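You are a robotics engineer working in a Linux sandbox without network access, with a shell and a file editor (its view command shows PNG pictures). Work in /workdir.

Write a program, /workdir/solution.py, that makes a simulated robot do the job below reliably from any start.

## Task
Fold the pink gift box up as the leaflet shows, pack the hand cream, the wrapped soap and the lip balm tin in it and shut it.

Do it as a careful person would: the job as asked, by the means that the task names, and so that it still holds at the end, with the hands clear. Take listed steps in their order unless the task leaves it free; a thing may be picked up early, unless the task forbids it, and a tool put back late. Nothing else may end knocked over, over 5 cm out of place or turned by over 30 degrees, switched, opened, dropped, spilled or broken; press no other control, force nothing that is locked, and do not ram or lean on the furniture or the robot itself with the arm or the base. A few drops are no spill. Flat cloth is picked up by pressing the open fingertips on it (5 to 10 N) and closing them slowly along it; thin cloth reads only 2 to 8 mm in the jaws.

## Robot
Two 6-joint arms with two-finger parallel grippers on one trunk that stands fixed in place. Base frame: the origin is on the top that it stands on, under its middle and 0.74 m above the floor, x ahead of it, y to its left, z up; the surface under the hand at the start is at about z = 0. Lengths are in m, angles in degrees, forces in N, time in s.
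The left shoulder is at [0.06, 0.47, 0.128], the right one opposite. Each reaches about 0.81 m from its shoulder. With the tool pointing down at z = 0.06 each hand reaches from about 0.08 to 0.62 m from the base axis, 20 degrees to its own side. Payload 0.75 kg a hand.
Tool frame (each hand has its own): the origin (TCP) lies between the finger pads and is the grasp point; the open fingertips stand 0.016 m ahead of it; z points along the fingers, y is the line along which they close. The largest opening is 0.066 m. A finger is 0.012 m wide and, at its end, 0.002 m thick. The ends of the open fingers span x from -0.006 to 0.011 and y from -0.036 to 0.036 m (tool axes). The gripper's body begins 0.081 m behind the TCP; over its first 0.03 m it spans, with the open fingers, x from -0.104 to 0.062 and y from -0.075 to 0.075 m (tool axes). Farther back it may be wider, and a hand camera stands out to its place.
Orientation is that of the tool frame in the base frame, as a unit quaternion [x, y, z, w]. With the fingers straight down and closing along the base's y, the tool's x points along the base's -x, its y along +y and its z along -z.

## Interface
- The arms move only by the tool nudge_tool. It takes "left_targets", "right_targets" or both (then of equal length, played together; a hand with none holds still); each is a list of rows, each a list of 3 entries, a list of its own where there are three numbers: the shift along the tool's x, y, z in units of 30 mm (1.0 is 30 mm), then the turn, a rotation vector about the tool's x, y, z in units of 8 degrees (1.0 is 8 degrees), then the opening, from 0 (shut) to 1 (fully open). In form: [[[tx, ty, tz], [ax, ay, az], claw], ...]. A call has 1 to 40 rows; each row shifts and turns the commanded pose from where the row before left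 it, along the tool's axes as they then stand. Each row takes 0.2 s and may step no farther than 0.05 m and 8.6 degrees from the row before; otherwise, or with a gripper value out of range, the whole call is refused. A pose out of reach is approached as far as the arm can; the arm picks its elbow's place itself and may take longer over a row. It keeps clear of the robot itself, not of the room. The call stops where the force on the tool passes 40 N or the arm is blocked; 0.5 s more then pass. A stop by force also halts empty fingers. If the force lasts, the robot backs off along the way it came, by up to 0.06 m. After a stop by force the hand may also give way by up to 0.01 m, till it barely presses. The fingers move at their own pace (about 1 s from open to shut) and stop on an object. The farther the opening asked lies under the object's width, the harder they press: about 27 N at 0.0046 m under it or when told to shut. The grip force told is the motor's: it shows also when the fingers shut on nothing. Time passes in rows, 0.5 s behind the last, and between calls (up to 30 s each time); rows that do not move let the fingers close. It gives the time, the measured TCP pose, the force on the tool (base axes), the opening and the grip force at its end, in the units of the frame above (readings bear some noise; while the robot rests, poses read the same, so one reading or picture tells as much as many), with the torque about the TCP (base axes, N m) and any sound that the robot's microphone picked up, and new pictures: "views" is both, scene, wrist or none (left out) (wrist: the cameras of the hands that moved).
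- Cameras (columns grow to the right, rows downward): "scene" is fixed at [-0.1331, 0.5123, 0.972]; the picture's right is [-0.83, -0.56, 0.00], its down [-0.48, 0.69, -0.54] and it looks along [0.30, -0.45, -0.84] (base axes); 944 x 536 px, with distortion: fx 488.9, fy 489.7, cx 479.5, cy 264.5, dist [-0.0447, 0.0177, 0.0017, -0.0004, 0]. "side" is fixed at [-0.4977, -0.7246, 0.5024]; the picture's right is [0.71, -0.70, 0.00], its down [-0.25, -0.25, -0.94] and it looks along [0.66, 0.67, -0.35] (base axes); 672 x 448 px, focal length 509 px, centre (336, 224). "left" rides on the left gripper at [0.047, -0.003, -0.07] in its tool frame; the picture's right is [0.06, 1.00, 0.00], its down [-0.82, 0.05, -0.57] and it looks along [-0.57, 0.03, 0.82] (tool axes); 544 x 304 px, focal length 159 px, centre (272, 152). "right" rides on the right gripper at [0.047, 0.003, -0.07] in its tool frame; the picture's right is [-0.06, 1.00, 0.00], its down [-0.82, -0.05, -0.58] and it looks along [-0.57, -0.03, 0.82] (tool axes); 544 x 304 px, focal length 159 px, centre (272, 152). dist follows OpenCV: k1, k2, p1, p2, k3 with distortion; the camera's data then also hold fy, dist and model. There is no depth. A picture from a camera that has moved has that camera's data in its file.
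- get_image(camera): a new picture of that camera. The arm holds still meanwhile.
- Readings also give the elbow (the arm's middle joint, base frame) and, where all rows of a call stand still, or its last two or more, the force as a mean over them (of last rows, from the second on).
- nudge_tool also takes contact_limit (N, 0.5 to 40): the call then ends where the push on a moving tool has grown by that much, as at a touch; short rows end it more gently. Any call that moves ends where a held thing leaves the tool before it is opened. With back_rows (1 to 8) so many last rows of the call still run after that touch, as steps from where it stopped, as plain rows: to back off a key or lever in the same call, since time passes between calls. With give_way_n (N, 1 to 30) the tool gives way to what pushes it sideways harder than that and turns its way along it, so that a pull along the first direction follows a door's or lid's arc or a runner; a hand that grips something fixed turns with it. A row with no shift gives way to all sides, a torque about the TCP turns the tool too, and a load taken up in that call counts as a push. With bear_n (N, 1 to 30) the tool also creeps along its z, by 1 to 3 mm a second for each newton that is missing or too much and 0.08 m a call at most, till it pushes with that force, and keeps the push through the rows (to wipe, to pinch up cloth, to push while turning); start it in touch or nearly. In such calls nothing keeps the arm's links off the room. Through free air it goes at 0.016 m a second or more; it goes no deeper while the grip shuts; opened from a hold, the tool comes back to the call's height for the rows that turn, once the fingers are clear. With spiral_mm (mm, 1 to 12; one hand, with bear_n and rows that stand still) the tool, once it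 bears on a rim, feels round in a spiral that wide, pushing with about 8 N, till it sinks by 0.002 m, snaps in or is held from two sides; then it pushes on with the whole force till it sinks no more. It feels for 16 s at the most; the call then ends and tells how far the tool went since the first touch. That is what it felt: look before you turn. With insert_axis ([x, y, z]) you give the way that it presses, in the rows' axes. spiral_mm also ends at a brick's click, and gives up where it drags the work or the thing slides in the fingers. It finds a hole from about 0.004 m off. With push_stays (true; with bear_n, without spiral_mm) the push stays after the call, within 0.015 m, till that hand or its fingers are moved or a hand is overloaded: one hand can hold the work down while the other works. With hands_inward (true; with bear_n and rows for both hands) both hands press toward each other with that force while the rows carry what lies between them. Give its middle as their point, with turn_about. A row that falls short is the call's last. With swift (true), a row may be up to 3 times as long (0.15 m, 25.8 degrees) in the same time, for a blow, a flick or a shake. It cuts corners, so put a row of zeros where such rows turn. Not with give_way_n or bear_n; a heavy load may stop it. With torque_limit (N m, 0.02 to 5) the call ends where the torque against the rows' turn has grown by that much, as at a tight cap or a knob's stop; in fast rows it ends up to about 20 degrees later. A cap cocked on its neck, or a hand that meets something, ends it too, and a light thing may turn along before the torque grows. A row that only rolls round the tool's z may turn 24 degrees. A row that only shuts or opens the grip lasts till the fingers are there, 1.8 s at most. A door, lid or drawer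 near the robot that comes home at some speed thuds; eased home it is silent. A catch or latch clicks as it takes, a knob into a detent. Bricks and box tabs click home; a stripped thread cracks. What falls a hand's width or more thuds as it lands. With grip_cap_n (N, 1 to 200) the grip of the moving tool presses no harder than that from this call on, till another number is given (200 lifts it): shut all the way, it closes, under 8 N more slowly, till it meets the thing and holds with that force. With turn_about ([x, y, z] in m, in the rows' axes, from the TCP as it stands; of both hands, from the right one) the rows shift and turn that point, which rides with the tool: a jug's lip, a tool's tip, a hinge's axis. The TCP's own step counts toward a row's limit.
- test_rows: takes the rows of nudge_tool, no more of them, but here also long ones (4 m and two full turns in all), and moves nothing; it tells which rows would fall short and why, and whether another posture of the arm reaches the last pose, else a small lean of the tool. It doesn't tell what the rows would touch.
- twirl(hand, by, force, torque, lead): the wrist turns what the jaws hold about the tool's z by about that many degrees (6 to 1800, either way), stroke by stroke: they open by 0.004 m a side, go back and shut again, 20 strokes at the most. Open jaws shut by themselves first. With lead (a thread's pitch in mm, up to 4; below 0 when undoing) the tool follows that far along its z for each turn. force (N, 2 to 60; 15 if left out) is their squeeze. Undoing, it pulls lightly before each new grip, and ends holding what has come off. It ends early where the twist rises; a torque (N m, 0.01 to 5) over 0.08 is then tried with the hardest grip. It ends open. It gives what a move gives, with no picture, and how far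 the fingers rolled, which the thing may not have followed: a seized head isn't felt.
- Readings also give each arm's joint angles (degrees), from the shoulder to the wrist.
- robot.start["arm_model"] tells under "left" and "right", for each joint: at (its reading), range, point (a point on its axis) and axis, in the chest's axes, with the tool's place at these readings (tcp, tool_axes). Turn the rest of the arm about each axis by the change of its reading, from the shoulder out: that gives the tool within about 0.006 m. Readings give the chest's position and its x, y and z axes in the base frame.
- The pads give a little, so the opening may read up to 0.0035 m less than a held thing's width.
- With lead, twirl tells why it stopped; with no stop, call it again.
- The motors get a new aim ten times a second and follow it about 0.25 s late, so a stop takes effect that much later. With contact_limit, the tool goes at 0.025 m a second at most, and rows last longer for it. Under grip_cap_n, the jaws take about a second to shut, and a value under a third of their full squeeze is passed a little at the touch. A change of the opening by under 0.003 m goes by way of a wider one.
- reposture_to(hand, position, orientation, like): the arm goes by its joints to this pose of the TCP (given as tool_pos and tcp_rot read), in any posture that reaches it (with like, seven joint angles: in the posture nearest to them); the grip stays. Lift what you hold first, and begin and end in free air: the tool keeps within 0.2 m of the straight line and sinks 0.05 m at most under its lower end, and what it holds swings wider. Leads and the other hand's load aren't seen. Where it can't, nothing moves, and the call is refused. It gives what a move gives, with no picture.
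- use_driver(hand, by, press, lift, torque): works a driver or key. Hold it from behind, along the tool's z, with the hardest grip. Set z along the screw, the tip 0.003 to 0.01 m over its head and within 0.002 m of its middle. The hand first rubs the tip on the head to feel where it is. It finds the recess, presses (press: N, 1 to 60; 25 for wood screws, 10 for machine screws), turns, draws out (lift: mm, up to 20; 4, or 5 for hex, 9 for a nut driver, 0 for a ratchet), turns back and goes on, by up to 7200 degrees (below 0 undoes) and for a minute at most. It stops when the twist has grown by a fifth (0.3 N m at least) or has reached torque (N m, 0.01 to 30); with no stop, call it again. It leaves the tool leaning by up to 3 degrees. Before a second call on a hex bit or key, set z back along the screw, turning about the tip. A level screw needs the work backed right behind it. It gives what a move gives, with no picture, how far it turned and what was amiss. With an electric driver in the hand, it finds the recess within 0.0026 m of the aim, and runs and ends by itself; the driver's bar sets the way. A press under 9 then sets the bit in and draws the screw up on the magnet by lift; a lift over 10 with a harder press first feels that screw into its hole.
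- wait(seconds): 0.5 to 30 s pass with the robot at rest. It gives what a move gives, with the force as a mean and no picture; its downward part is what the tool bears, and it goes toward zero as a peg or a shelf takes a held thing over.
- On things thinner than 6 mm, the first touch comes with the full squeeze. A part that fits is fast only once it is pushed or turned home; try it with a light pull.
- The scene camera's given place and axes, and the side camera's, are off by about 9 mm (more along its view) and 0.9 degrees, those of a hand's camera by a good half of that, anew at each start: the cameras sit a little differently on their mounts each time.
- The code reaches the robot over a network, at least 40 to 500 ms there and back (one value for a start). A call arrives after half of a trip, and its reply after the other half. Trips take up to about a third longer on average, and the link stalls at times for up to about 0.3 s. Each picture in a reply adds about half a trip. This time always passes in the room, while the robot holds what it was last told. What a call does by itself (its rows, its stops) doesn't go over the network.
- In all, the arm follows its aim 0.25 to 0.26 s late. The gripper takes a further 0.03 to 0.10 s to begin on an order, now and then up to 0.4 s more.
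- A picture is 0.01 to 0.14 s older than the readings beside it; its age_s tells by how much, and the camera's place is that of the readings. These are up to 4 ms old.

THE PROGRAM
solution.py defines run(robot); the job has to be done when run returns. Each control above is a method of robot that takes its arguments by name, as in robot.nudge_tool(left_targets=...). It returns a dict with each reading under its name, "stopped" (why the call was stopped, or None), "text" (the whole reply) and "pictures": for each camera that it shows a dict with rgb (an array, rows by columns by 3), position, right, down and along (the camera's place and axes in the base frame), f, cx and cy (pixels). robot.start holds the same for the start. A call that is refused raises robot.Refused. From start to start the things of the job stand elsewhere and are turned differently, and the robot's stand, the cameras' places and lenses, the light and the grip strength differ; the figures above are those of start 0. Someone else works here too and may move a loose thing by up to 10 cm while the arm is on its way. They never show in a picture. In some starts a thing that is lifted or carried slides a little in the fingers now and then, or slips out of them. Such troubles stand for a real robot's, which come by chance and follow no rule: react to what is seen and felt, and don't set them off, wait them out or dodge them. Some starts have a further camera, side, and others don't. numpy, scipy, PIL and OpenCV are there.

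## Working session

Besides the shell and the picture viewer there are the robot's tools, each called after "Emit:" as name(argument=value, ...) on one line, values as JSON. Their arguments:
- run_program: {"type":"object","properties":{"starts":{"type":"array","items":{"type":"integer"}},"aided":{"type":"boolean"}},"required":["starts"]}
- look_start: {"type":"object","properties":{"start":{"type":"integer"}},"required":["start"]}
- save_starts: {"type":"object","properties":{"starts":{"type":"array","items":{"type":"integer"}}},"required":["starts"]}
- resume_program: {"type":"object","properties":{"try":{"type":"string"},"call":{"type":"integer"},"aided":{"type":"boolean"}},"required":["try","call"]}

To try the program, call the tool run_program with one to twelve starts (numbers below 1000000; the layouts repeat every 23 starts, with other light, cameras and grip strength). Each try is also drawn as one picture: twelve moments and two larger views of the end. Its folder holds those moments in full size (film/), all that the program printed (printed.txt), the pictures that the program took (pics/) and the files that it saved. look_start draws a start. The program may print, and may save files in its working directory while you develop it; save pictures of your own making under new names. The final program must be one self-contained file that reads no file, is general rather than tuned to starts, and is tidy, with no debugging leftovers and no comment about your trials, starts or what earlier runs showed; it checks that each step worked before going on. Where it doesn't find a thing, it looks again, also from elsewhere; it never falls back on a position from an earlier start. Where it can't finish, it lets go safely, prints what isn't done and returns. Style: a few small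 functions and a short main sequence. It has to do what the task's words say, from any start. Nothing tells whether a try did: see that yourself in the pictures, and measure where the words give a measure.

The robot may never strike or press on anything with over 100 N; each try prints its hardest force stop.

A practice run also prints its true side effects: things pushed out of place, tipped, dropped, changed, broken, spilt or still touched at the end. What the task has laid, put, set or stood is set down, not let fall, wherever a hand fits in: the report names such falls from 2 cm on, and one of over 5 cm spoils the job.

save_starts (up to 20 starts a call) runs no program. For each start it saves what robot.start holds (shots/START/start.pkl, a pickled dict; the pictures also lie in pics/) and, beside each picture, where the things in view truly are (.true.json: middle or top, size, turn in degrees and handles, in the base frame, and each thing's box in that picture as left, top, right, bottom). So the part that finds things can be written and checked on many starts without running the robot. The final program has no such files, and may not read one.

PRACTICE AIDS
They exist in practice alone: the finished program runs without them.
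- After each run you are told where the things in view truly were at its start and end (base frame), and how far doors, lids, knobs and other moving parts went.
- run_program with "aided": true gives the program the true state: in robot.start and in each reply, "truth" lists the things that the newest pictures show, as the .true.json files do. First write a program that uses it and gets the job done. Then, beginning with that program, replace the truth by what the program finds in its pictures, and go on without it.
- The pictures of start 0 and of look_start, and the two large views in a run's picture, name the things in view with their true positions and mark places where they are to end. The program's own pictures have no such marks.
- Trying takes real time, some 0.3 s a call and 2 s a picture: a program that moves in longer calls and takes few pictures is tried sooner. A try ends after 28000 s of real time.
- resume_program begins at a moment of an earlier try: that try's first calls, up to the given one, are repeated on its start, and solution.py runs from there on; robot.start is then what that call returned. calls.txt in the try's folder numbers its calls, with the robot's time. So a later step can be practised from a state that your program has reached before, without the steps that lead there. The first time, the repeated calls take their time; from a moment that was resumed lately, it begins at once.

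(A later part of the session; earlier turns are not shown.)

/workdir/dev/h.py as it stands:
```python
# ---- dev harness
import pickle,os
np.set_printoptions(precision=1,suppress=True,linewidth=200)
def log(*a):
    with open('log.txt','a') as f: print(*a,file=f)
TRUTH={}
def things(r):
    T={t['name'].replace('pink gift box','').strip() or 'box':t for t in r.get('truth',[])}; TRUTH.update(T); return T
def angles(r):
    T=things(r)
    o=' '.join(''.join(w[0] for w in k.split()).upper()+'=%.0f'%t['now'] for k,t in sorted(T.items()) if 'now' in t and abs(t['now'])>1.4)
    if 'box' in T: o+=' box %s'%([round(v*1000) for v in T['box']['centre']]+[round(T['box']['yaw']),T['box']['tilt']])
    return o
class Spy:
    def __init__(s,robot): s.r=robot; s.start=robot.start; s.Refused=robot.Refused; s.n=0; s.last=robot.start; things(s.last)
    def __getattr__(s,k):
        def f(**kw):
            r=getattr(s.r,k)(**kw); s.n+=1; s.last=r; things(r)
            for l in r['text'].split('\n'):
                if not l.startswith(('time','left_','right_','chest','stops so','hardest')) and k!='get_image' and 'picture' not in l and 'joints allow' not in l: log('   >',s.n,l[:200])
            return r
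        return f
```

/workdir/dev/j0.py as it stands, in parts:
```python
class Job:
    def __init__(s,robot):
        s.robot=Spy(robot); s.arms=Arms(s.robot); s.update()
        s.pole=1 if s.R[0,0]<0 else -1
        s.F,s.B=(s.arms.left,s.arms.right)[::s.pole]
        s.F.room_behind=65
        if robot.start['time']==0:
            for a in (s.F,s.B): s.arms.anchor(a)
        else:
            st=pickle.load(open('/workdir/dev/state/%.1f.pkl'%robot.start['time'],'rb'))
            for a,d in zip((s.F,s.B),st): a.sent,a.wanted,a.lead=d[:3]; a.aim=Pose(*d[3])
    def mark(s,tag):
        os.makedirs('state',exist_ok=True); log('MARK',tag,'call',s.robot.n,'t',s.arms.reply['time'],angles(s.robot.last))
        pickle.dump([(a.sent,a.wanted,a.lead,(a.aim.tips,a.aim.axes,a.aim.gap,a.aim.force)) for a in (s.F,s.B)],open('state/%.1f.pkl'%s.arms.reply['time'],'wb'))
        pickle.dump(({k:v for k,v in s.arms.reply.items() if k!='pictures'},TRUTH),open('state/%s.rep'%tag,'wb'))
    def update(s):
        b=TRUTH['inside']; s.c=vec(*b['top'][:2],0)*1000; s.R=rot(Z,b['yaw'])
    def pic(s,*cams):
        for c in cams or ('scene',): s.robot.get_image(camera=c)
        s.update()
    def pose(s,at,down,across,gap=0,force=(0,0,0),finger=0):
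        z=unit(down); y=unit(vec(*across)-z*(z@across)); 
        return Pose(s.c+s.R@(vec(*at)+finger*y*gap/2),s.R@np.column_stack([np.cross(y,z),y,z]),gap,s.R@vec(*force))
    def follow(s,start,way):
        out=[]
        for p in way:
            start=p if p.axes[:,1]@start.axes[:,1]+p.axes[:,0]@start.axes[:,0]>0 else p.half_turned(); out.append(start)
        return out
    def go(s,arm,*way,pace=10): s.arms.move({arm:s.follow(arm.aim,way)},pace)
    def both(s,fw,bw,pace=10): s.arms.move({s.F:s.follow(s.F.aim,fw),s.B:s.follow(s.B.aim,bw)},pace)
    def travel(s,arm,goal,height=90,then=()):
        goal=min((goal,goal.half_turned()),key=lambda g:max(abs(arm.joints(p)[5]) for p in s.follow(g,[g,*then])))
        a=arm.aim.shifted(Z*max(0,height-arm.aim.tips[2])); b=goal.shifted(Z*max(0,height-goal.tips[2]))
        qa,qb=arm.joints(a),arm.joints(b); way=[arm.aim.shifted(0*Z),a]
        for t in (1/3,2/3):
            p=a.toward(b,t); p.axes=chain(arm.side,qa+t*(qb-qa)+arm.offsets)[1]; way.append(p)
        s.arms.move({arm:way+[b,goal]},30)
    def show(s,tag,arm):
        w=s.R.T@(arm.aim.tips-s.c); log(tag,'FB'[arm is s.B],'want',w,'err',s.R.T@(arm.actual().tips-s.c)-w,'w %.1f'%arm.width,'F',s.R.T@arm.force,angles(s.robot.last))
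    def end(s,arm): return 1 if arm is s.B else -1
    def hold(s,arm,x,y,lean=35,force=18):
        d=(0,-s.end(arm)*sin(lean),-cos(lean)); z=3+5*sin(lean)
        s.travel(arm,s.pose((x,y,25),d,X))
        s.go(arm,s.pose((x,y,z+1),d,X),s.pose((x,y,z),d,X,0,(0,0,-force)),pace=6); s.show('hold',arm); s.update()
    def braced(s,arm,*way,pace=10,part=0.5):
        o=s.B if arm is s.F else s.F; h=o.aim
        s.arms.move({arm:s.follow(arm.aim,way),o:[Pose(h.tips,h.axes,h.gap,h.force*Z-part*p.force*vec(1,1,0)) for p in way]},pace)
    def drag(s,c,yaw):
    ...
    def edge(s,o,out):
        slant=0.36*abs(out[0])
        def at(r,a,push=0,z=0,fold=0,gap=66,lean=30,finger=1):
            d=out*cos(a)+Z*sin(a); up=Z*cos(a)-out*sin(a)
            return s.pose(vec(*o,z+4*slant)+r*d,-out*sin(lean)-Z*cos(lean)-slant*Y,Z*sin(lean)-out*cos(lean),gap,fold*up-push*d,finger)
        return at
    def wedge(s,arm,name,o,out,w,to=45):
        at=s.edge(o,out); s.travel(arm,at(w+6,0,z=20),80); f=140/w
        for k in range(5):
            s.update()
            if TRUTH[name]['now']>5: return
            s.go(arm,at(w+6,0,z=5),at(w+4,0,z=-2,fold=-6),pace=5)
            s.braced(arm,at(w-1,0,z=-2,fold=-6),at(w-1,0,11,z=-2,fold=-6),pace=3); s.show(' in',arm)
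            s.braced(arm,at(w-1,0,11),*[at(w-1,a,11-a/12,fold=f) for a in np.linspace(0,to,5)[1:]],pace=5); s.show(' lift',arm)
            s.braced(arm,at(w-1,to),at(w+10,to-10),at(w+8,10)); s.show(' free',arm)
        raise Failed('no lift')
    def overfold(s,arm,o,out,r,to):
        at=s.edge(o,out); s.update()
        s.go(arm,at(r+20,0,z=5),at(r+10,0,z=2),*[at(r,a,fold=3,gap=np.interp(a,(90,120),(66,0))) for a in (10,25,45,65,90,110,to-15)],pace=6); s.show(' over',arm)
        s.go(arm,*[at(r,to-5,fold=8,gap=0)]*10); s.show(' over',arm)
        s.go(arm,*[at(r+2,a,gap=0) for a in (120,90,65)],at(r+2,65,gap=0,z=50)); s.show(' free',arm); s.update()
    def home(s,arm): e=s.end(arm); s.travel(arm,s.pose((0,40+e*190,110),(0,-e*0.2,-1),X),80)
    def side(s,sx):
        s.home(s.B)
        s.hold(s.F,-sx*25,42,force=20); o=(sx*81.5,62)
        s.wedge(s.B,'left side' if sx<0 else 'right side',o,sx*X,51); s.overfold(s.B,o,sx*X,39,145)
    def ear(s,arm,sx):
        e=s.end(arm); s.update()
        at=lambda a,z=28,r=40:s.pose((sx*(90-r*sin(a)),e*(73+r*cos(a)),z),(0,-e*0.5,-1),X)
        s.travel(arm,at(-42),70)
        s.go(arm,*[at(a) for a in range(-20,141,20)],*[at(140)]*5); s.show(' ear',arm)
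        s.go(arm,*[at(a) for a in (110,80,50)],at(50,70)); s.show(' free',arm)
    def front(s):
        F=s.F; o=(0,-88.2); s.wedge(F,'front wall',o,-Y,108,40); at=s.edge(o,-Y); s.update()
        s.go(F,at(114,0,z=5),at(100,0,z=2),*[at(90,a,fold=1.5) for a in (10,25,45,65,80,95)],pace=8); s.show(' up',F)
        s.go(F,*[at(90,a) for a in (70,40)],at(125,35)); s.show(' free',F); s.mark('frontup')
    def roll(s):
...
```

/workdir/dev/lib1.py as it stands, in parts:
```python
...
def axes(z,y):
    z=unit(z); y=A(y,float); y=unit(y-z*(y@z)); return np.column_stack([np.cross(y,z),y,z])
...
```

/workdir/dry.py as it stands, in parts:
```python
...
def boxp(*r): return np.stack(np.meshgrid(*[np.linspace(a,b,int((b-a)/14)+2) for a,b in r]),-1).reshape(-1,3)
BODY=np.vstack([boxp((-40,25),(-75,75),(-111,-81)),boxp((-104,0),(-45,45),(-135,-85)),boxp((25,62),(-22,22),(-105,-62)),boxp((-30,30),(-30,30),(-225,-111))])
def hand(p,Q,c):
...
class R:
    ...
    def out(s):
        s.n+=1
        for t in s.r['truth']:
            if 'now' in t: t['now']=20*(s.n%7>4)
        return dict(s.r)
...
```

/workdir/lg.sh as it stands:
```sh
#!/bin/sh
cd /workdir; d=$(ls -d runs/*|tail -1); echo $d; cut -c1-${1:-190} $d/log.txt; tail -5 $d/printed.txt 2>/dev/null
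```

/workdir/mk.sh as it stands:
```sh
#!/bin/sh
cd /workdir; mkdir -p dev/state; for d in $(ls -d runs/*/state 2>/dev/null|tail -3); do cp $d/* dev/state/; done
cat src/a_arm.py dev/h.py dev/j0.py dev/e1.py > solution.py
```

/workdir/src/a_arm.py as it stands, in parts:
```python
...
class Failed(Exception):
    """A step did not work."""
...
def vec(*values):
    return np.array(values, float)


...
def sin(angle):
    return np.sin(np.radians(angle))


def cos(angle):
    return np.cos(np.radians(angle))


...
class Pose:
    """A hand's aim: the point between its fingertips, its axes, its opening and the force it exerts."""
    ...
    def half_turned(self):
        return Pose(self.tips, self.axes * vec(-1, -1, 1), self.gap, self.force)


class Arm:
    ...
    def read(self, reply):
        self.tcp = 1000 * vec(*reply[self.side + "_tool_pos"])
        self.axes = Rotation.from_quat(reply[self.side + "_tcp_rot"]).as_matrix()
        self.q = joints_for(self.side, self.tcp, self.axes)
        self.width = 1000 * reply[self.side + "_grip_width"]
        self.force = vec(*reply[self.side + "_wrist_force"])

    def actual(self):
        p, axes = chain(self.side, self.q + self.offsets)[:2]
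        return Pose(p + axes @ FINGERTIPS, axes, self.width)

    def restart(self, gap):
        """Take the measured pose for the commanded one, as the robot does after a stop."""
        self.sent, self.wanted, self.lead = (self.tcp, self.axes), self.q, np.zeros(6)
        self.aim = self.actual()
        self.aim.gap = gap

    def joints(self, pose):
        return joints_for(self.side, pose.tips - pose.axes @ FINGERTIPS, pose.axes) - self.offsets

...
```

View /workdir/t.png

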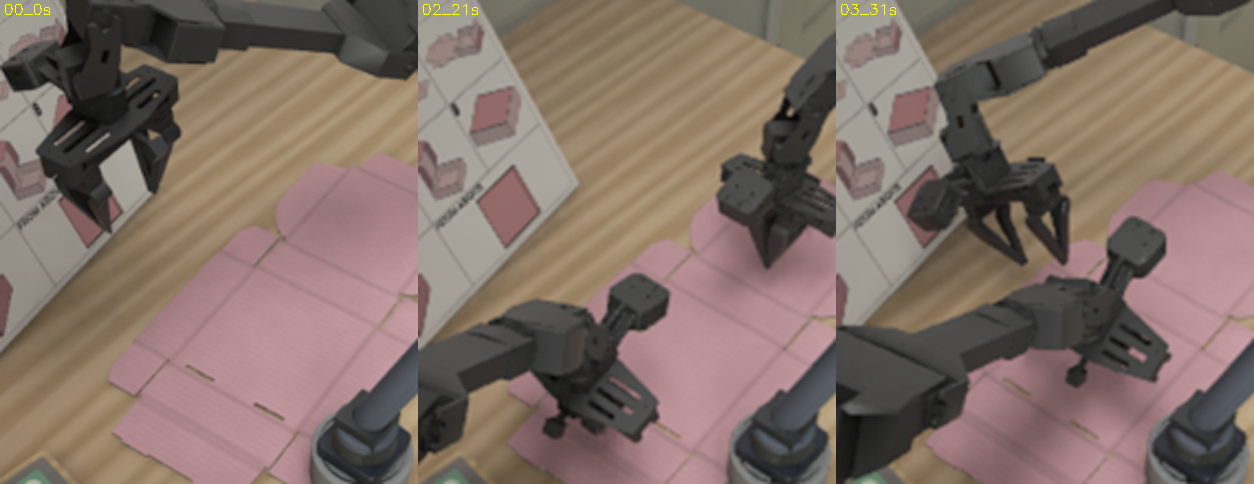

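```bash
cd /workdir && sed -i 's/boxp((-104,0),(-45,45),(-135,-85)),boxp((25,62),(-22,22),(-105,-62))/boxp((-104,0),(-23,23),(-135,-85)),boxp((25,62),(-13,13),(-100,-62))/' dry.py; cat dev/an2.py dev/vis0.py; timeout 500 python dev/an2.py runs/005_start5 2>&1 | tail -20
```

```text
import sys; sys.path.insert(0,'dev')
from vis0 import *
def rv(a,t): return Rot.from_rotvec(A(a,float)*t).as_matrix()
AX=A([[0,0,1],[0,1,0],[0,1,0],[1,0,0],[0,1,0],[1,0,0]],float)
LK=A([[0,0,0],[0.05955,0,0.3],[0.2,0,0],[0.1,0,0],[0.1047,0,0],[0.095,0,0]])
END=A([[0,0,1],[0,1,0],[-1,0,0]],float)
def toq(n,j):
    q=np.radians(A(j)[[0,1,3,4,5,6]]-[0,0,90,0,0,0])
    return q*([-1,1,1,-1,1,-1] if n=='left' else 1)
def fk(n,q):
    p=A([0.06,0.47 if n=='left' else -0.47,0.128]); R=np.eye(3); P=[];W=[]
    for i in range(6):
        P.append(p);W.append(R@AX[i]); R=R@rv(AX[i],q[i]); p=p+R@LK[i]
    return p,R@END,A(P),A(W)
def grav(P,W,p):
    ms=[(1,0.8,(P[1]+P[2])/2),(2,0.8,(P[2]+P[4])/2),(4,0.9,P[4]*0.6+p*0.4)]
    return A([sum(m*np.cross(c-P[i],[0,0,-9.8])@W[i] for k,m,c in ms if k>=i) for i in range(6)])
if __name__=='__main__':
  for f in sys.argv[1:]:
    D=pickle.load(open(f+'.fit','rb'))
    e=A([fk(d[0],toq(d[0],d[1]))[0]-d[2] for d in D]); print('fk',e.mean(0)*1000,e.std(0)*1000)
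    keys=sorted({tuple(d[6]) for d in D})
    K=[]
    for d in D:
        p,R,P,W=fk(d[0],toq(d[0],d[1])); K.append((P,W,grav(P,W,p)))
    for mode in (0,1,2,3):
        def res(x,full=False):
            out=[]
            for d,(P,W,g) in zip(D,K):
                n,j,p,R,c,Rb,pb,o=d; y=x[:24] if n=='left' else x[24:48]; b=x[48:].reshape(-1,3)[keys.index(tuple(pb))]
                dq=y[6:12]*(mode>0)+y[12:18]*g*(mode>1)/3+y[18:24]*np.tanh(g*10)*(mode>2)
                dq=np.radians(dq); w=dq@W; dp=dq@np.cross(W,p-P)
                Rc=np.c_[c['right'],c['down'],c['along']]; Rm=rv(np.radians(y[:3]),1)@R.T@Rc; pm=R.T@(c['position']-p)+y[3:6]/1000
                Rb2=rv([0,0,1],np.radians(b[2]))@Rb; pb2=pb+[b[0]/1000,b[1]/1000,0]
                Rt=Rb2@o[0]@Rm.T; pt=Rb2@o[1]+pb2-Rt@pm
                out.append(np.r_[(pt-p-dp)*1000,3*np.degrees(Rot.from_matrix(Rt@R.T).as_rotvec()-w)])
            if full: return A(out)
            return np.r_[np.ravel(out),x[:48]*np.tile(np.r_[[.3]*3,[.1]*3,[.7]*6,[1]*12],2),x[48:]*3]
        r=least_squares(res,np.zeros(48+3*len(keys)),loss='soft_l1',max_nfev=8)
        E=res(r.x,True); print(mode,'res',np.median(abs(E),0)*1.48,E.std(0))
        for y in (r.x[:24],r.x[24:48]): print('   mount',y[:6],'off',y[6:12],'comp',y[12:18],'lash',y[18:24])
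import pickle,sys,numpy as np,cv2
from scipy.spatial.transform import Rotation as Rot
from scipy.optimize import least_squares
from scipy.ndimage import map_coordinates
A=np.array
np.set_printoptions(precision=1,suppress=True,linewidth=200)
half=[(0,-196.5),(29,-196.5),(30,-200),(61,-200),(62,-196.5),(76.5,-196.5),(80,-146),(85,-145.5),(121,-145.5),(131.3,-126),(131.3,-85),(132.7,-85),(132.7,82),(131.3,82),(131.3,120.5),(121,139.5),(85,139.5),(88,146),(98,154),(110,171),(120,188.5),(120,276),(78,293),(72,299),(60.5,342),(0,342)]
poly=A(half+[(-x,y) for x,y in half[::-1]],float)
def samples():
    P=[];N=[]
    for a,b in zip(poly,np.roll(poly,-1,0)):
        l=np.linalg.norm(b-a)
        if l<9: continue
        t=(b-a)/l
        for s in np.arange(2.5,l-2,4): P.append([*(a+t*s),3]); N.append([t[1],-t[0],0])
    return A(P)/1000,A(N)
PTS,NRM=samples()
def pinkness(rgb):
    a=cv2.GaussianBlur(rgb.astype(np.float32),(0,0),0.7)+4
    return np.log(a[...,2]/a[...,1])+0.25*np.log(a[...,0]/a[...,1]), a
def proj(c,Rc,pc,P):
    d=(P-pc)@Rc; z=np.maximum(d[...,2:],1e-3)
    return d[...,:2]/z*c['f']+[c['cx']-0.5,c['cy']-0.5]
def fit(c,Rc,pc):
    k,a=pinkness(c['rgb'])
    ok=cv2.erode(np.uint8((a[...,0]>1.17*a[...,1])&(a[...,0]>60)),np.ones((3,3)))
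    ok=cv2.erode(cv2.morphologyEx(np.uint8((a[...,0]>1.12*a[...,1])&(a[...,0]>60)),cv2.MORPH_CLOSE,np.ones((5,5))),np.ones((5,5))).astype(float)
    for rad in (20,14,8,4,3,2):
        u=proj(c,Rc,pc,PTS); T=np.cross(NRM,[0,0,1]); t=proj(c,Rc,pc,PTS+T*1e-3)-u; o=proj(c,Rc,pc,PTS+NRM*1e-3)-u
        n=np.c_[t[:,1],-t[:,0]]; n/=np.linalg.norm(n,axis=1)[:,None]+1e-9; n*=np.sign((n*o).sum(1))[:,None]
        s=np.arange(-rad,rad+0.01,0.1 if rad<4 else 0.5); U=u[:,None]+n[:,None]*s[:,None]
        g=lambda im,U,order=1:map_coordinates(im,[U[...,1],U[...,0]],order=order,cval=0)
        G=(g(k,U-n[:,None]*1.2,3)-g(k,U+n[:,None]*1.2,3))*(g(ok,U)>0.5)*(U>3).all(-1)*(U<[541,301]).all(-1)
        j=G.argmax(1); good=(G.max(1)>0.15)&(((PTS-pc)@Rc)[:,2]>0.02)
        M=U[np.arange(len(j)),j][good]; nn=n[good]; P=PTS[good]
        f=lambda x:((proj(c,Rot.from_rotvec(x[:3]).as_matrix()@Rc,pc+x[3:]*0.2,P)-M)*nn).sum(1)
        if good.sum()<30: return None
        r=least_squares(f,np.zeros(6),loss='cauchy',f_scale=rad/6)
        Rc=Rot.from_rotvec(r.x[:3]).as_matrix()@Rc; pc=pc+r.x[3:]*0.2
    return Rc,pc,good.sum(),np.median(abs(r.fun)),P,M,nn
if __name__=='__main__':
    st,LOG=pickle.load(open(sys.argv[1],'rb')); out=[]
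    for i,(n,p,R,r) in enumerate(LOG):
        if n not in r['pictures']: continue
        c=r['pictures'][n]; b=[t for t in r['truth'] if t['name'].endswith('inside')]
        if not b: continue
        b=b[0]; Rb=Rot.from_euler('z',b['yaw'],degrees=True).as_matrix(); pb=A(b['top'])*[1,1,0]
        Rc=Rb.T@np.c_[c['right'],c['down'],c['along']]; pc=Rb.T@(c['position']-pb)
        o=fit(c,Rc,pc)
        if o is None: continue
        Rm=Rot.from_quat(r[n+'_tcp_rot']).as_matrix(); tip=Rb.T@(A(r[n+'_tool_pos'])+Rm@[0,0,0.016]-pb)
        tt=o[0]@Rc.T@(tip-pc)+o[1]
        out.append((n,r[n+'_joint angles'],A(r[n+'_tool_pos']),Rm,{k:v for k,v in c.items() if k!='rgb'},Rb,pb,o))
        if len(out)%2: print(i,n,o[2],round(o[3],2),'dtip',Rb@(tt-tip)*1000,'drot(tool)',np.degrees(Rm.T@Rb@Rot.from_matrix(o[0]@Rc.T).as_rotvec()),r[n+'_joint angles'],b['top'][:2])
    pickle.dump(out,open(sys.argv[1]+'.fit','wb'))
Traceback (most recent call last):
  File "/workdir/dev/an2.py", line 20, in <module>
    D=pickle.load(open(f+'.fit','rb'))
                  ~~~~^^^^^^^^^^^^^^^
FileNotFoundError: [Errno 2] No such file or directory: 'runs/005_start5.fit'
```

```bash
cd /workdir && timeout 550 python dev/an2.py runs/005_start5/log.pkl runs/005_start8/log.pkl 2>&1 | cut -c1-210
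```

```text
fk [-0. -0.  0.] [0.3 0.2 0.3]
0 res [2.1 2.  3.4 3.6 3.5 1.2] [2.2 3.2 3.3 2.9 3.  1.4]
   mount [-0.1  0.1  0.2  2.1 -2.4 -9.4] off [-0. -0.  0. -0.  0. -0.] comp [-0.  0.  0.  0.  0.  0.] lash [-0. -0. -0. -0.  0.  0.]
   mount [ 0.3 -0.1 -0.5 -0.4  5.5 -2.2] off [-0.  0. -0.  0.  0.  0.] comp [ 0. -0. -0. -0. -0.  0.] lash [-0. -0. -0. -0. -0.  0.]
1 res [1.1 1.5 1.3 0.9 0.9 0.7] [1.6 2.4 1.8 1.  1.1 0.9]
   mount [-0.1  0.1  0.7  3.  -2.1 -7.4] off [ 0.6 -0.2  0.3 -0.6  1.   0.5] comp [ 0.  0. -0. -0.  0. -0.] lash [-0.  0. -0. -0.  0. -0.]
   mount [ 0.  -0.3 -2.9  0.2  3.3  2.5] off [-1.5 -0.4  0.1  2.9  1.2 -0.1] comp [ 0. -0.  0.  0. -0.  0.] lash [ 0.  0. -0.  0.  0.  0.]
2 res [1.7 1.3 1.1 0.8 0.9 0.6] [1.9 2.6 1.8 1.  1.1 0.9]
   mount [-0.   0.1  1.1  3.6 -1.6 -5.2] off [ 0.7 -0.5 -0.3 -0.5  0.9  0.1] comp [ 0.   0.   0.7  0.2  1.2 -0. ] lash [-0. -0.  0.  0. -0.  0.]
   mount [ 0.  -0.2 -2.7  0.3  2.8  1.9] off [-1.3 -0.2  0.2  2.8  1.2 -0.2] comp [ 0.  -0.1 -0.  -0.1 -0.5 -0. ] lash [-0. -0. -0. -0. -0.  0.]
3 res [1.2 1.7 1.2 0.7 0.8 0.5] [1.6 2.5 1.8 1.  1.1 0.8]
   mount [-0.   0.1  1.   3.8 -2.1 -9. ] off [ 0.5  0.4 -1.  -0.3  0.8  0. ] comp [-0.  -0.3  1.3  0.2  0.5 -0. ] lash [ 0.   0.4 -0.6 -0.1  0.1  0. ]
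   mount [ 0.  -0.3 -3.   0.1  3.3  2.3] off [-1.5 -0.1  0.1  3.   1.3 -0.1] comp [ 0.  -0.1 -0.   0.  -0.2  0. ] lash [-0.  -0.1  0.   0.1 -0.1  0. ]
fk [-0. -0. -0.] [0.3 0.2 0.3]
0 res [1.2 2.1 2.8 1.  1.7 0.9] [2.5 3.  3.  2.2 2.3 1.4]
   mount [  0.2  -0.1  -3.  -18.1   0.9  13.1] off [ 0. -0.  0. -0. -0.  0.] comp [ 0. -0.  0. -0.  0. -0.] lash [-0.  0.  0.  0.  0.  0.]
   mount [-0.7 -0.5 -1.8 -7.  -4.  -1.4] off [-0.  0. -0. -0. -0.  0.] comp [-0. -0. -0. -0.  0.  0.] lash [-0.  0. -0.  0.  0. -0.]
1 res [3.7 5.7 1.9 1.3 1.  1.1] [3.4 5.8 4.  1.9 1.7 1.2]
   mount [ 0.3 -0.6 -1.1 -6.5  0.2  1.7] off [ 0.3  1.1 -0.5 -0.7 -0.1 -1.2] comp [-0.  0.  0.  0.  0. -0.] lash [-0.  0. -0. -0. -0.  0.]
   mount [-0.5 -0.5  0.4 -4.8 -1.7 -0.5] off [ 0.6 -0.2 -0.1 -1.6 -0.5 -0.8] comp [-0. -0.  0.  0.  0. -0.] lash [-0.  0. -0. -0. -0. -0.]
2 res [3.8 5.2 2.  1.4 1.  1.1] [3.4 5.8 3.8 1.9 1.7 1.2]
   mount [ 0.4 -0.5 -1.1 -6.6  0.3  1.8] off [ 0.3  1.4 -0.8 -0.7 -0.2 -1.2] comp [-0.  -0.1  0.4  0.3  0.2  0. ] lash [-0.  0.  0. -0.  0.  0.]
   mount [-0.5 -0.5  0.4 -4.9 -1.8 -0.5] off [ 0.6 -0.2  0.1 -1.5 -0.4 -0.9] comp [-0.  -0.  -0.1  0.3  0.   0. ] lash [ 0.  0. -0. -0. -0.  0.]
3 res [3.4 5.5 2.  1.4 1.  1. ] [3.4 5.8 3.7 1.9 1.7 1.2]
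   mount [ 0.4 -0.5 -1.2 -6.6  0.2  1.7] off [ 0.3  1.  -0.7 -0.8 -0.1 -1.3] comp [ 0.  -0.3  0.6  0.2  0.2  0. ] lash [ 0.   1.  -0.7  0.4  0.2 -0. ]
   mount [-0.5 -0.5  0.4 -4.8 -1.8 -0.3] off [ 0.6 -0.1  0.1 -1.3 -0.4 -0.9] comp [ 0.  -0.  -0.2  0.1 -0.  -0. ] lash [ 0.  -0.1  0.1  0.3  0.  -0. ]
```

```bash
cd /workdir && python - <<'E'
s=open('dev/j0.py').read()
s=s.replace("        s.F.room_behind=65\n","        s.F.room_behind=65; s.F.offsets=vec(0.6,-0.2,0.3,-0.6,1.0,0.9); s.B.offsets=vec(-1.5,-0.4,0.1,2.9,1.2,-2.5)\n        for a in (s.F,s.B): a.restart(a.aim.gap)\n")
s=s.replace("a.aim=Pose(*d[3])","a.aim=Pose(*d[3]); a.aim=a.aim if len(d)>4 else a.actual()")
s=s.replace("a.aim.gap,a.aim.force)) for a in","a.aim.gap,a.aim.force),1) for a in")
s=s.replace("""    def travel(s,arm,goal,height=90,then=()):
        goal=min((goal,goal.half_turned()),key=lambda g:max(abs(arm.joints(p)[5]) for p in s.follow(g,[g,*then])))""","""    def travel(s,arm,goal,height=90,eye=None):
        if goal.axes[:,0]@s.R@(s.end(arm)*Y+0.3*s.pole*X if eye is None else eye)<0: goal=goal.half_turned()""")
s=s.replace("        slant=0.36*abs(out[0])\n","").replace("vec(*o,z+4*slant)+r*d,-out*sin(lean)-Z*cos(lean)-slant*Y,","vec(*o,z)+s.fix+r*d,-out*sin(lean)-Z*cos(lean),")
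a=s.index("    def wedge("); b=s.index("    def overfold(")
s=s[:a]+'''    fix=np.zeros(3)
    def miss(s,arm): return s.R.T@(arm.actual().tips-arm.aim.tips)
    def wedge(s,arm,name,o,out,w,to=45,eye=None):
        s.fix=np.zeros(3); at=s.edge(o,out); s.travel(arm,at(w+10,0,z=20),80,eye); f=140/w
        for k in range(6):
            s.update()
            if TRUTH[name]['now']>5: return
            s.fix=np.zeros(3); s.go(arm,at(w+10,0,z=5),at(w+10,0,z=-2,fold=-6),pace=5); s.fix[2]=s.miss(arm)[2]-2
            s.braced(arm,at(w-1,0,z=-1,fold=-6),at(w-1,0,11,z=-1,fold=-6),pace=3); s.show(' in',arm)
            s.fix+=out*np.clip(s.miss(arm)@out,-4,4); log('  fix',s.fix)
            s.braced(arm,at(w-1,0,11),*[at(w-1,a,11-a/12,fold=f) for a in np.linspace(0,to,5)[1:]],pace=5); s.show(' lift',arm)
            s.braced(arm,at(w-1,to),at(w+10,to-10),at(w+10,10)); s.show(' free',arm)
        raise Failed('no lift')
'''+s[b:]
s=s.replace("def home(s,arm): e=s.end(arm); s.travel(arm,s.pose((0,40+e*190,110),(0,-e*0.2,-1),X),80)","def home(s,arm,eye=None): e=s.end(arm); s.travel(arm,s.pose((0,20+e*180,110),(0,-e*0.2,-1),X),80,eye)")
s=s.replace("        s.home(s.B)\n        s.hold(s.F,-sx*25,42,force=20); o=(sx*81.5,62)","        s.home(s.B,-Y); s.pic(s.B.side)\n        s.hold(s.F,-sx*25,45,force=22); o=(sx*81.5,62)")
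s=s.replace("o,sx*X,51); s.overfold","o,sx*X,51,eye=-Y); s.overfold")
open('dev/j0.py','w').write(s)
E
cat > dev/e1.py <<'E'
def run(robot):
    j=Job(robot)
    j.travel(j.B,j.pose((0,200,200),-Z,X),200); j.travel(j.F,j.pose((0,-150,200),-Z,X),200); j.pic('left')
    j.drag(vec(160,-60*j.pole,0),90+90*j.pole); j.mark('dragged')
    j.side(-j.pole); j.mark('side1')
    j.side(j.pole); j.mark('side2')
    j.home(j.B,-Y); j.home(j.B); j.hold(j.F,0,-45); j.pic('right')
    for sx in (j.pole,-j.pole): j.ear(j.B,sx)
    j.home(j.F); j.pic('left'); j.hold(j.B,0,30)
    for sx in (j.pole,-j.pole): j.ear(j.F,sx)
    j.mark('ears'); j.front(); j.roll(); j.mark('rolled')
    j.pic()
E
./mk.sh; python dry.py 5
```

```text
NEAR {'leaflet': -8} run:340>side:316>wedge:297>travel:269
NEAR {'leaflet': -20} run:340>side:316>wedge:301
NEAR {'leaflet': -7} run:340>side:316>wedge:302>braced:279
NEAR {'leaflet': -12} run:340>side:316>wedge:304>braced:279
NEAR {'leaflet': -15} run:340>side:316>wedge:305>braced:279
NEAR {'hands': 7, 'leaflet': -17} run:340>side:316>overfold:309
NEAR {'hands': 18} run:340>side:316>overfold:310
NEAR {'leaflet': 3} run:340>side:316>overfold:311
NEAR {'hands': 9} run:341>side:316>wedge:297>travel:269
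NEAR {'hands': 16} run:341>side:316>wedge:304>braced:279
NEAR {'hands': 16} run:341>side:316>wedge:305>braced:279
NEAR {'hands': 6} run:341>side:316>overfold:309
NEAR {'hands': 19} run:341>side:316>overfold:310
NEAR {'hands': 18} run:341>side:316>overfold:311
NEAR {'hands': 15} run:342>home:312>travel:269
NEAR {'hands': 20} run:343>ear:321
NEAR {'pole': -10} run:345>ear:320>travel:269
NEAR {'hands': 16, 'pole': -4} run:345>ear:321
NEAR {'hands': 10} run:346>front:325
NEAR {'hands': 19} run:346>front:326
NEAR {'hands': 10} run:346>roll:332
NEAR {'hands': 3} run:346>roll:334
NEAR {'hands': 4} run:346>roll:335
dry ok 100 calls 256 s
```

```bash
cd /workdir && sed -i "s/j.home(j.B,-Y); j.home(j.B); j.hold(j.F,0,-45)/j.home(j.B,-Y); j.home(j.F); j.home(j.B); j.drag(vec(195,-50*j.pole,0),90+90*j.pole); j.hold(j.F,0,-45)/; s/j.hold(j.B,0,30)/j.hold(j.B,0,50)/" dev/e1.py; ./mk.sh; python dry.py 5 | grep -v side:
```

```text
NEAR {'hands': 15} run:342>home:312>travel:269
NEAR {'hands': 20} run:343>ear:321
NEAR {'pole': -10} run:345>ear:320>travel:269
NEAR {'pole': -4} run:345>ear:321
NEAR {'hands': 19} run:346>roll:332
dry ok 94 calls 240 s
```

Emit:
run_program(starts=[5], aided=true)

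```text
start 5: the program crashed; ended at 105 s after 36 calls; force stops 0; side effects: gift is still touched; gift flap is still touched; gift right side is still touched; picture: runs/035_start5/film.png
truly, at the start (base frame, m): pink gift box middle [0.166, -0.078, 0.002], turned -175.0 degrees; hand cream middle [0.233, 0.257, 0.019], turned -99.0 degrees; pink gift box inside top [0.166, -0.079, 0.003], turned -175.0 degrees; wrapped soap middle [0.16, 0.268, 0.019], turned -99.0 degrees; lip balm tin middle [0.085, 0.28, 0.019], turned -99.0 degrees; pink gift box left front ear middle [0.264, 0.043, 0.002], turned to -0.0 degrees (shut 90.0, open 0.0); pink gift box left side middle [0.273, -0.069, 0.002], turned to -0.0 degrees (shut 90.0, open 0.0); gift box leaflet middle [0.501, 0.029, 0.133], turned -83.0 degrees; pink gift box front wall middle [0.157, 0.034, 0.002], turned to -0.0 degrees (shut 90.0, open 0.0); pink gift box wall top middle [0.155, 0.063, 0.002], turned to -0.0 degrees (shut 90.0, open 0.0); pink gift box inner wall middle [0.153, 0.091, 0.002], turned to -0.0 degrees (shut 90.0, open 0.0); pink gift box left back ear middle [0.282, -0.181, 0.002], turned to 0.0 degrees (shut 90.0, open 0.0); pink gift box back wall middle [0.175, -0.19, 0.002], turned to -0.0 degrees (shut 90.0, open 0.0); pink gift box right front ear middle [0.05, 0.026, 0.002], turned to -0.0 degrees (shut 90.0, open 0.0); pink gift box right side middle [0.059, -0.086, 0.002], turned to -0.0 degrees (shut 90.0, open 0.0); gift goods board middle [0.158, 0.268, 0.005], turned -99.0 degrees
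truly, at the end (base frame, m): pink gift box middle [0.168, -0.06, 0.03], turned -176.0 degrees; hand cream middle [0.233, 0.257, 0.019], turned -99.0 degrees; pink gift box inside top [0.169, -0.061, 0.031], turned -176.0 degrees; wrapped soap middle [0.16, 0.268, 0.019], turned -99.0 degrees; lip balm tin middle [0.085, 0.28, 0.019], turned -99.0 degrees; pink gift box right back ear middle [0.082, -0.179, 0.06], turned to 0.2 degrees (shut 90.0, open 0.0); pink gift box back wall middle [0.174, -0.171, 0.021], turned to 3.5 degrees (shut 90.0, open 0.0); pink gift box right side middle [0.077, -0.068, 0.071], turned to 48.3 degrees (shut 90.0, open 0.0); pink gift box left side middle [0.26, -0.056, 0.034], turned to 75.1 degrees (shut 90.0, open 0.0); pink gift box left back ear middle [0.265, -0.167, 0.023], turned to -0.6 degrees (shut 90.0, open 0.0); pink gift box front wall middle [0.163, 0.052, 0.042], turned to 0.9 degrees (shut 90.0, open 0.0); pink gift box right lid wing middle [0.088, -0.288, 0.042], turned to 0.2 degrees (shut 90.0, open 0.0); pink gift box left front ear middle [0.258, 0.056, 0.043], turned to -9.2 degrees (shut 90.0, open 0.0); pink gift box lid middle [0.182, -0.278, 0.02], turned to 2.2 degrees (shut 90.0, open 0.0); pink gift box right front ear middle [0.071, 0.044, 0.081], turned to -1.2 degrees (shut 90.0, open 0.0); pink gift box wall top middle [0.162, 0.081, 0.045], turned to -0.0 degrees (shut 90.0, open 0.0)
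truly, parts that move: pink gift box left front ear turns from 90 (shut) to 0 (open) degrees: -0 at the start, -26.7 to -0 on the way, -9.2 at the end; pink gift box left side turns from 90 (shut) to 0 (open) degrees: -0 at the start, -0 to 146.2 on the way, 75.1 at the end; pink gift box front wall turns from 90 (shut) to 0 (open) degrees: -0 at the start, -0 to 1.9 on the way, 0.9 at the end; pink gift box wall top turns from 90 (shut) to 0 (open) degrees: -0 at the start, -0 to 0.3 on the way, -0 at the end; pink gift box inner wall turns from 90 (shut) to 0 (open) degrees: -0 at the start, -0 to -0 on the way, -0 at the end; pink gift box left back ear turns from 90 (shut) to 0 (open) degrees: 0 at the start, -26.7 to 0.1 on the way, -0.6 at the end; pink gift box back wall turns from 90 (shut) to 0 (open) degrees: -0 at the start, -0 to 3.5 on the way, 3.5 at the end; pink gift box right front ear turns from 90 (shut) to 0 (open) degrees: -0 at the start, -1.3 to -0 on the way, -1.2 at the end
Traceback (most recent call last):
  File "solution.py", line 342, in run
    j.home(j.B,-Y); j.home(j.F); j.home(j.B); j.drag(vec(195,-50*j.pole,0),90+90*j.pole); j.hold(j.F,0,-45); j.pic('right')
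    ~~~~~~^^^^^^^^
  File "solution.py", line 312, in home
    def home(s,arm,eye=None): e=s.end(arm); s.travel(arm,s.pose((0,20+e*180,110),(0,-e*0.2,-1),X),80,eye)
                                            ~~~~~~~~^^^^^^^^^^^^^^^^^^^^^^^^^^^^^^^^^^^^^^^^^^^^^^^^^^^^^
  File "solution.py", line 269, in travel
    s.arms.move({arm:way+[b,goal]},30)
    ~~~~~~~~~~~^^^^^^^^^^^^^^^^^^^^^^^
  File "solution.py", line 196, in move
    self.send(rows)
    ~~~~~~~~~^^^^^^
  File "solution.py", line 209, in send
    raise Stopped(cut)
<run_path>.Stopped: stopped in row 12 (right hand): the arm was blocked; the commanded pose is now the measured one
```

```bash
cd /workdir && ./lg.sh | grep -v drag | sed 's/want \[[^]]*\] //'
```

```text
runs/035_start5
hold F err [ 1.1 -0.1  3.5] w 0.0 F [-2.4 12.2 22.5]  box [160, -61, 2, -179, 0]
 in B err [0.5 0.1 1.4] w 65.9 F [-13.3  -1.9   5.9]  box [160, -60, 2, -179, 0]
  fix [0.5 0.  2.9]
 lift B err [ 8.5 -1.8 -3. ] w 65.8 F [-1.8 -2.5 -0.4] LS=10 box [160, -60, 2, -179, 0]
 free B err [-1.4 -0.8 -0.7] w 65.8 F [2.1 2.6 1. ] LS=10 box [160, -60, 2, -179, 0]
 over B err [ 2.3 -0.1  8. ] w 8.4 F [ 1.   6.5 20.4] LS=124 box [160, -59, 1, -179, 0]
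 over B err [12.  -2.6  5. ] w 0.3 F [ 5.1  3.3 16.7] LBE=-27 LFE=-27 LS=146 box [160, -59, 1, -179, 0]
 free B err [-2.4 -0.2  0.2] w 0.3 F [-1.6  0.  -1. ] LBE=-9 LFE=-9 LS=79 box [160, -58, 2, -179, 0]
MARK side1 call 22 t 59.5 LBE=-9 LFE=-9 LS=79 box [160, -58, 2, -179, 0]
hold F err [ 0.5 -0.3  2.8] w 0.0 F [-3.3 10.8 21.4] LBE=-9 LFE=-9 LS=79 box [159, -57, 2, -179, 0]
 in B err [0.6 0.4 1.4] w 65.6 F [13.5 -2.9  7.1] LBE=-9 LFE=-9 LS=79 box [159, -55, 2, -179, 0]
  fix [0.6 0.  2.1]
 lift B err [-6.1  0.5 -1.1] w 65.7 F [ 0.6 -2.2 -1. ] LBE=-9 LFE=-9 LS=79 RS=9 box [159, -55, 1, -179, 0]
 free B err [-0.5  0.3  0. ] w 65.7 F [-0.3 -0.7  1.3] LBE=-9 LFE=-9 LS=79 RS=9 box [159, -55, 1, -179, 0]
 over B err [13.   1.5  3.7] w 2.9 F [15.4 10.3 25.3] LBE=-9 LFE=-9 LS=78 RS=55 box [188, -45, 1, -174, 0]
 over B err [12.5 -1.3  7.2] w 2.0 F [20.3  9.7 28.4] LBE=-9 LFE=-9 LS=78 RS=60 box [188, -45, 1, -174, 0]
 free B err [ -8.9   6.2 -18.8] w 1.9 F [-12.6  -2.7 -23.9] BW=3 FW=2 LBE=-9 LFE=-9 LS=78 L=-3 RS=45 box [164, -56, 20, -176, 13]
MARK side2 call 35 t 102.2 BW=3 FW=2 LBE=-9 LFE=-9 LS=78 L=-3 RS=45 box [164, -56, 20, -176, 13]
   > 36 stopped in row 12 (right hand): the arm was blocked; the commanded pose is now the measured one
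    self.send(rows)
    ~~~~~~~~~^^^^^^
  File "solution.py", line 209, in send
    raise Stopped(cut)
<run_path>.Stopped: stopped in row 12 (right hand): the arm was blocked; the commanded pose is now the measured one
```

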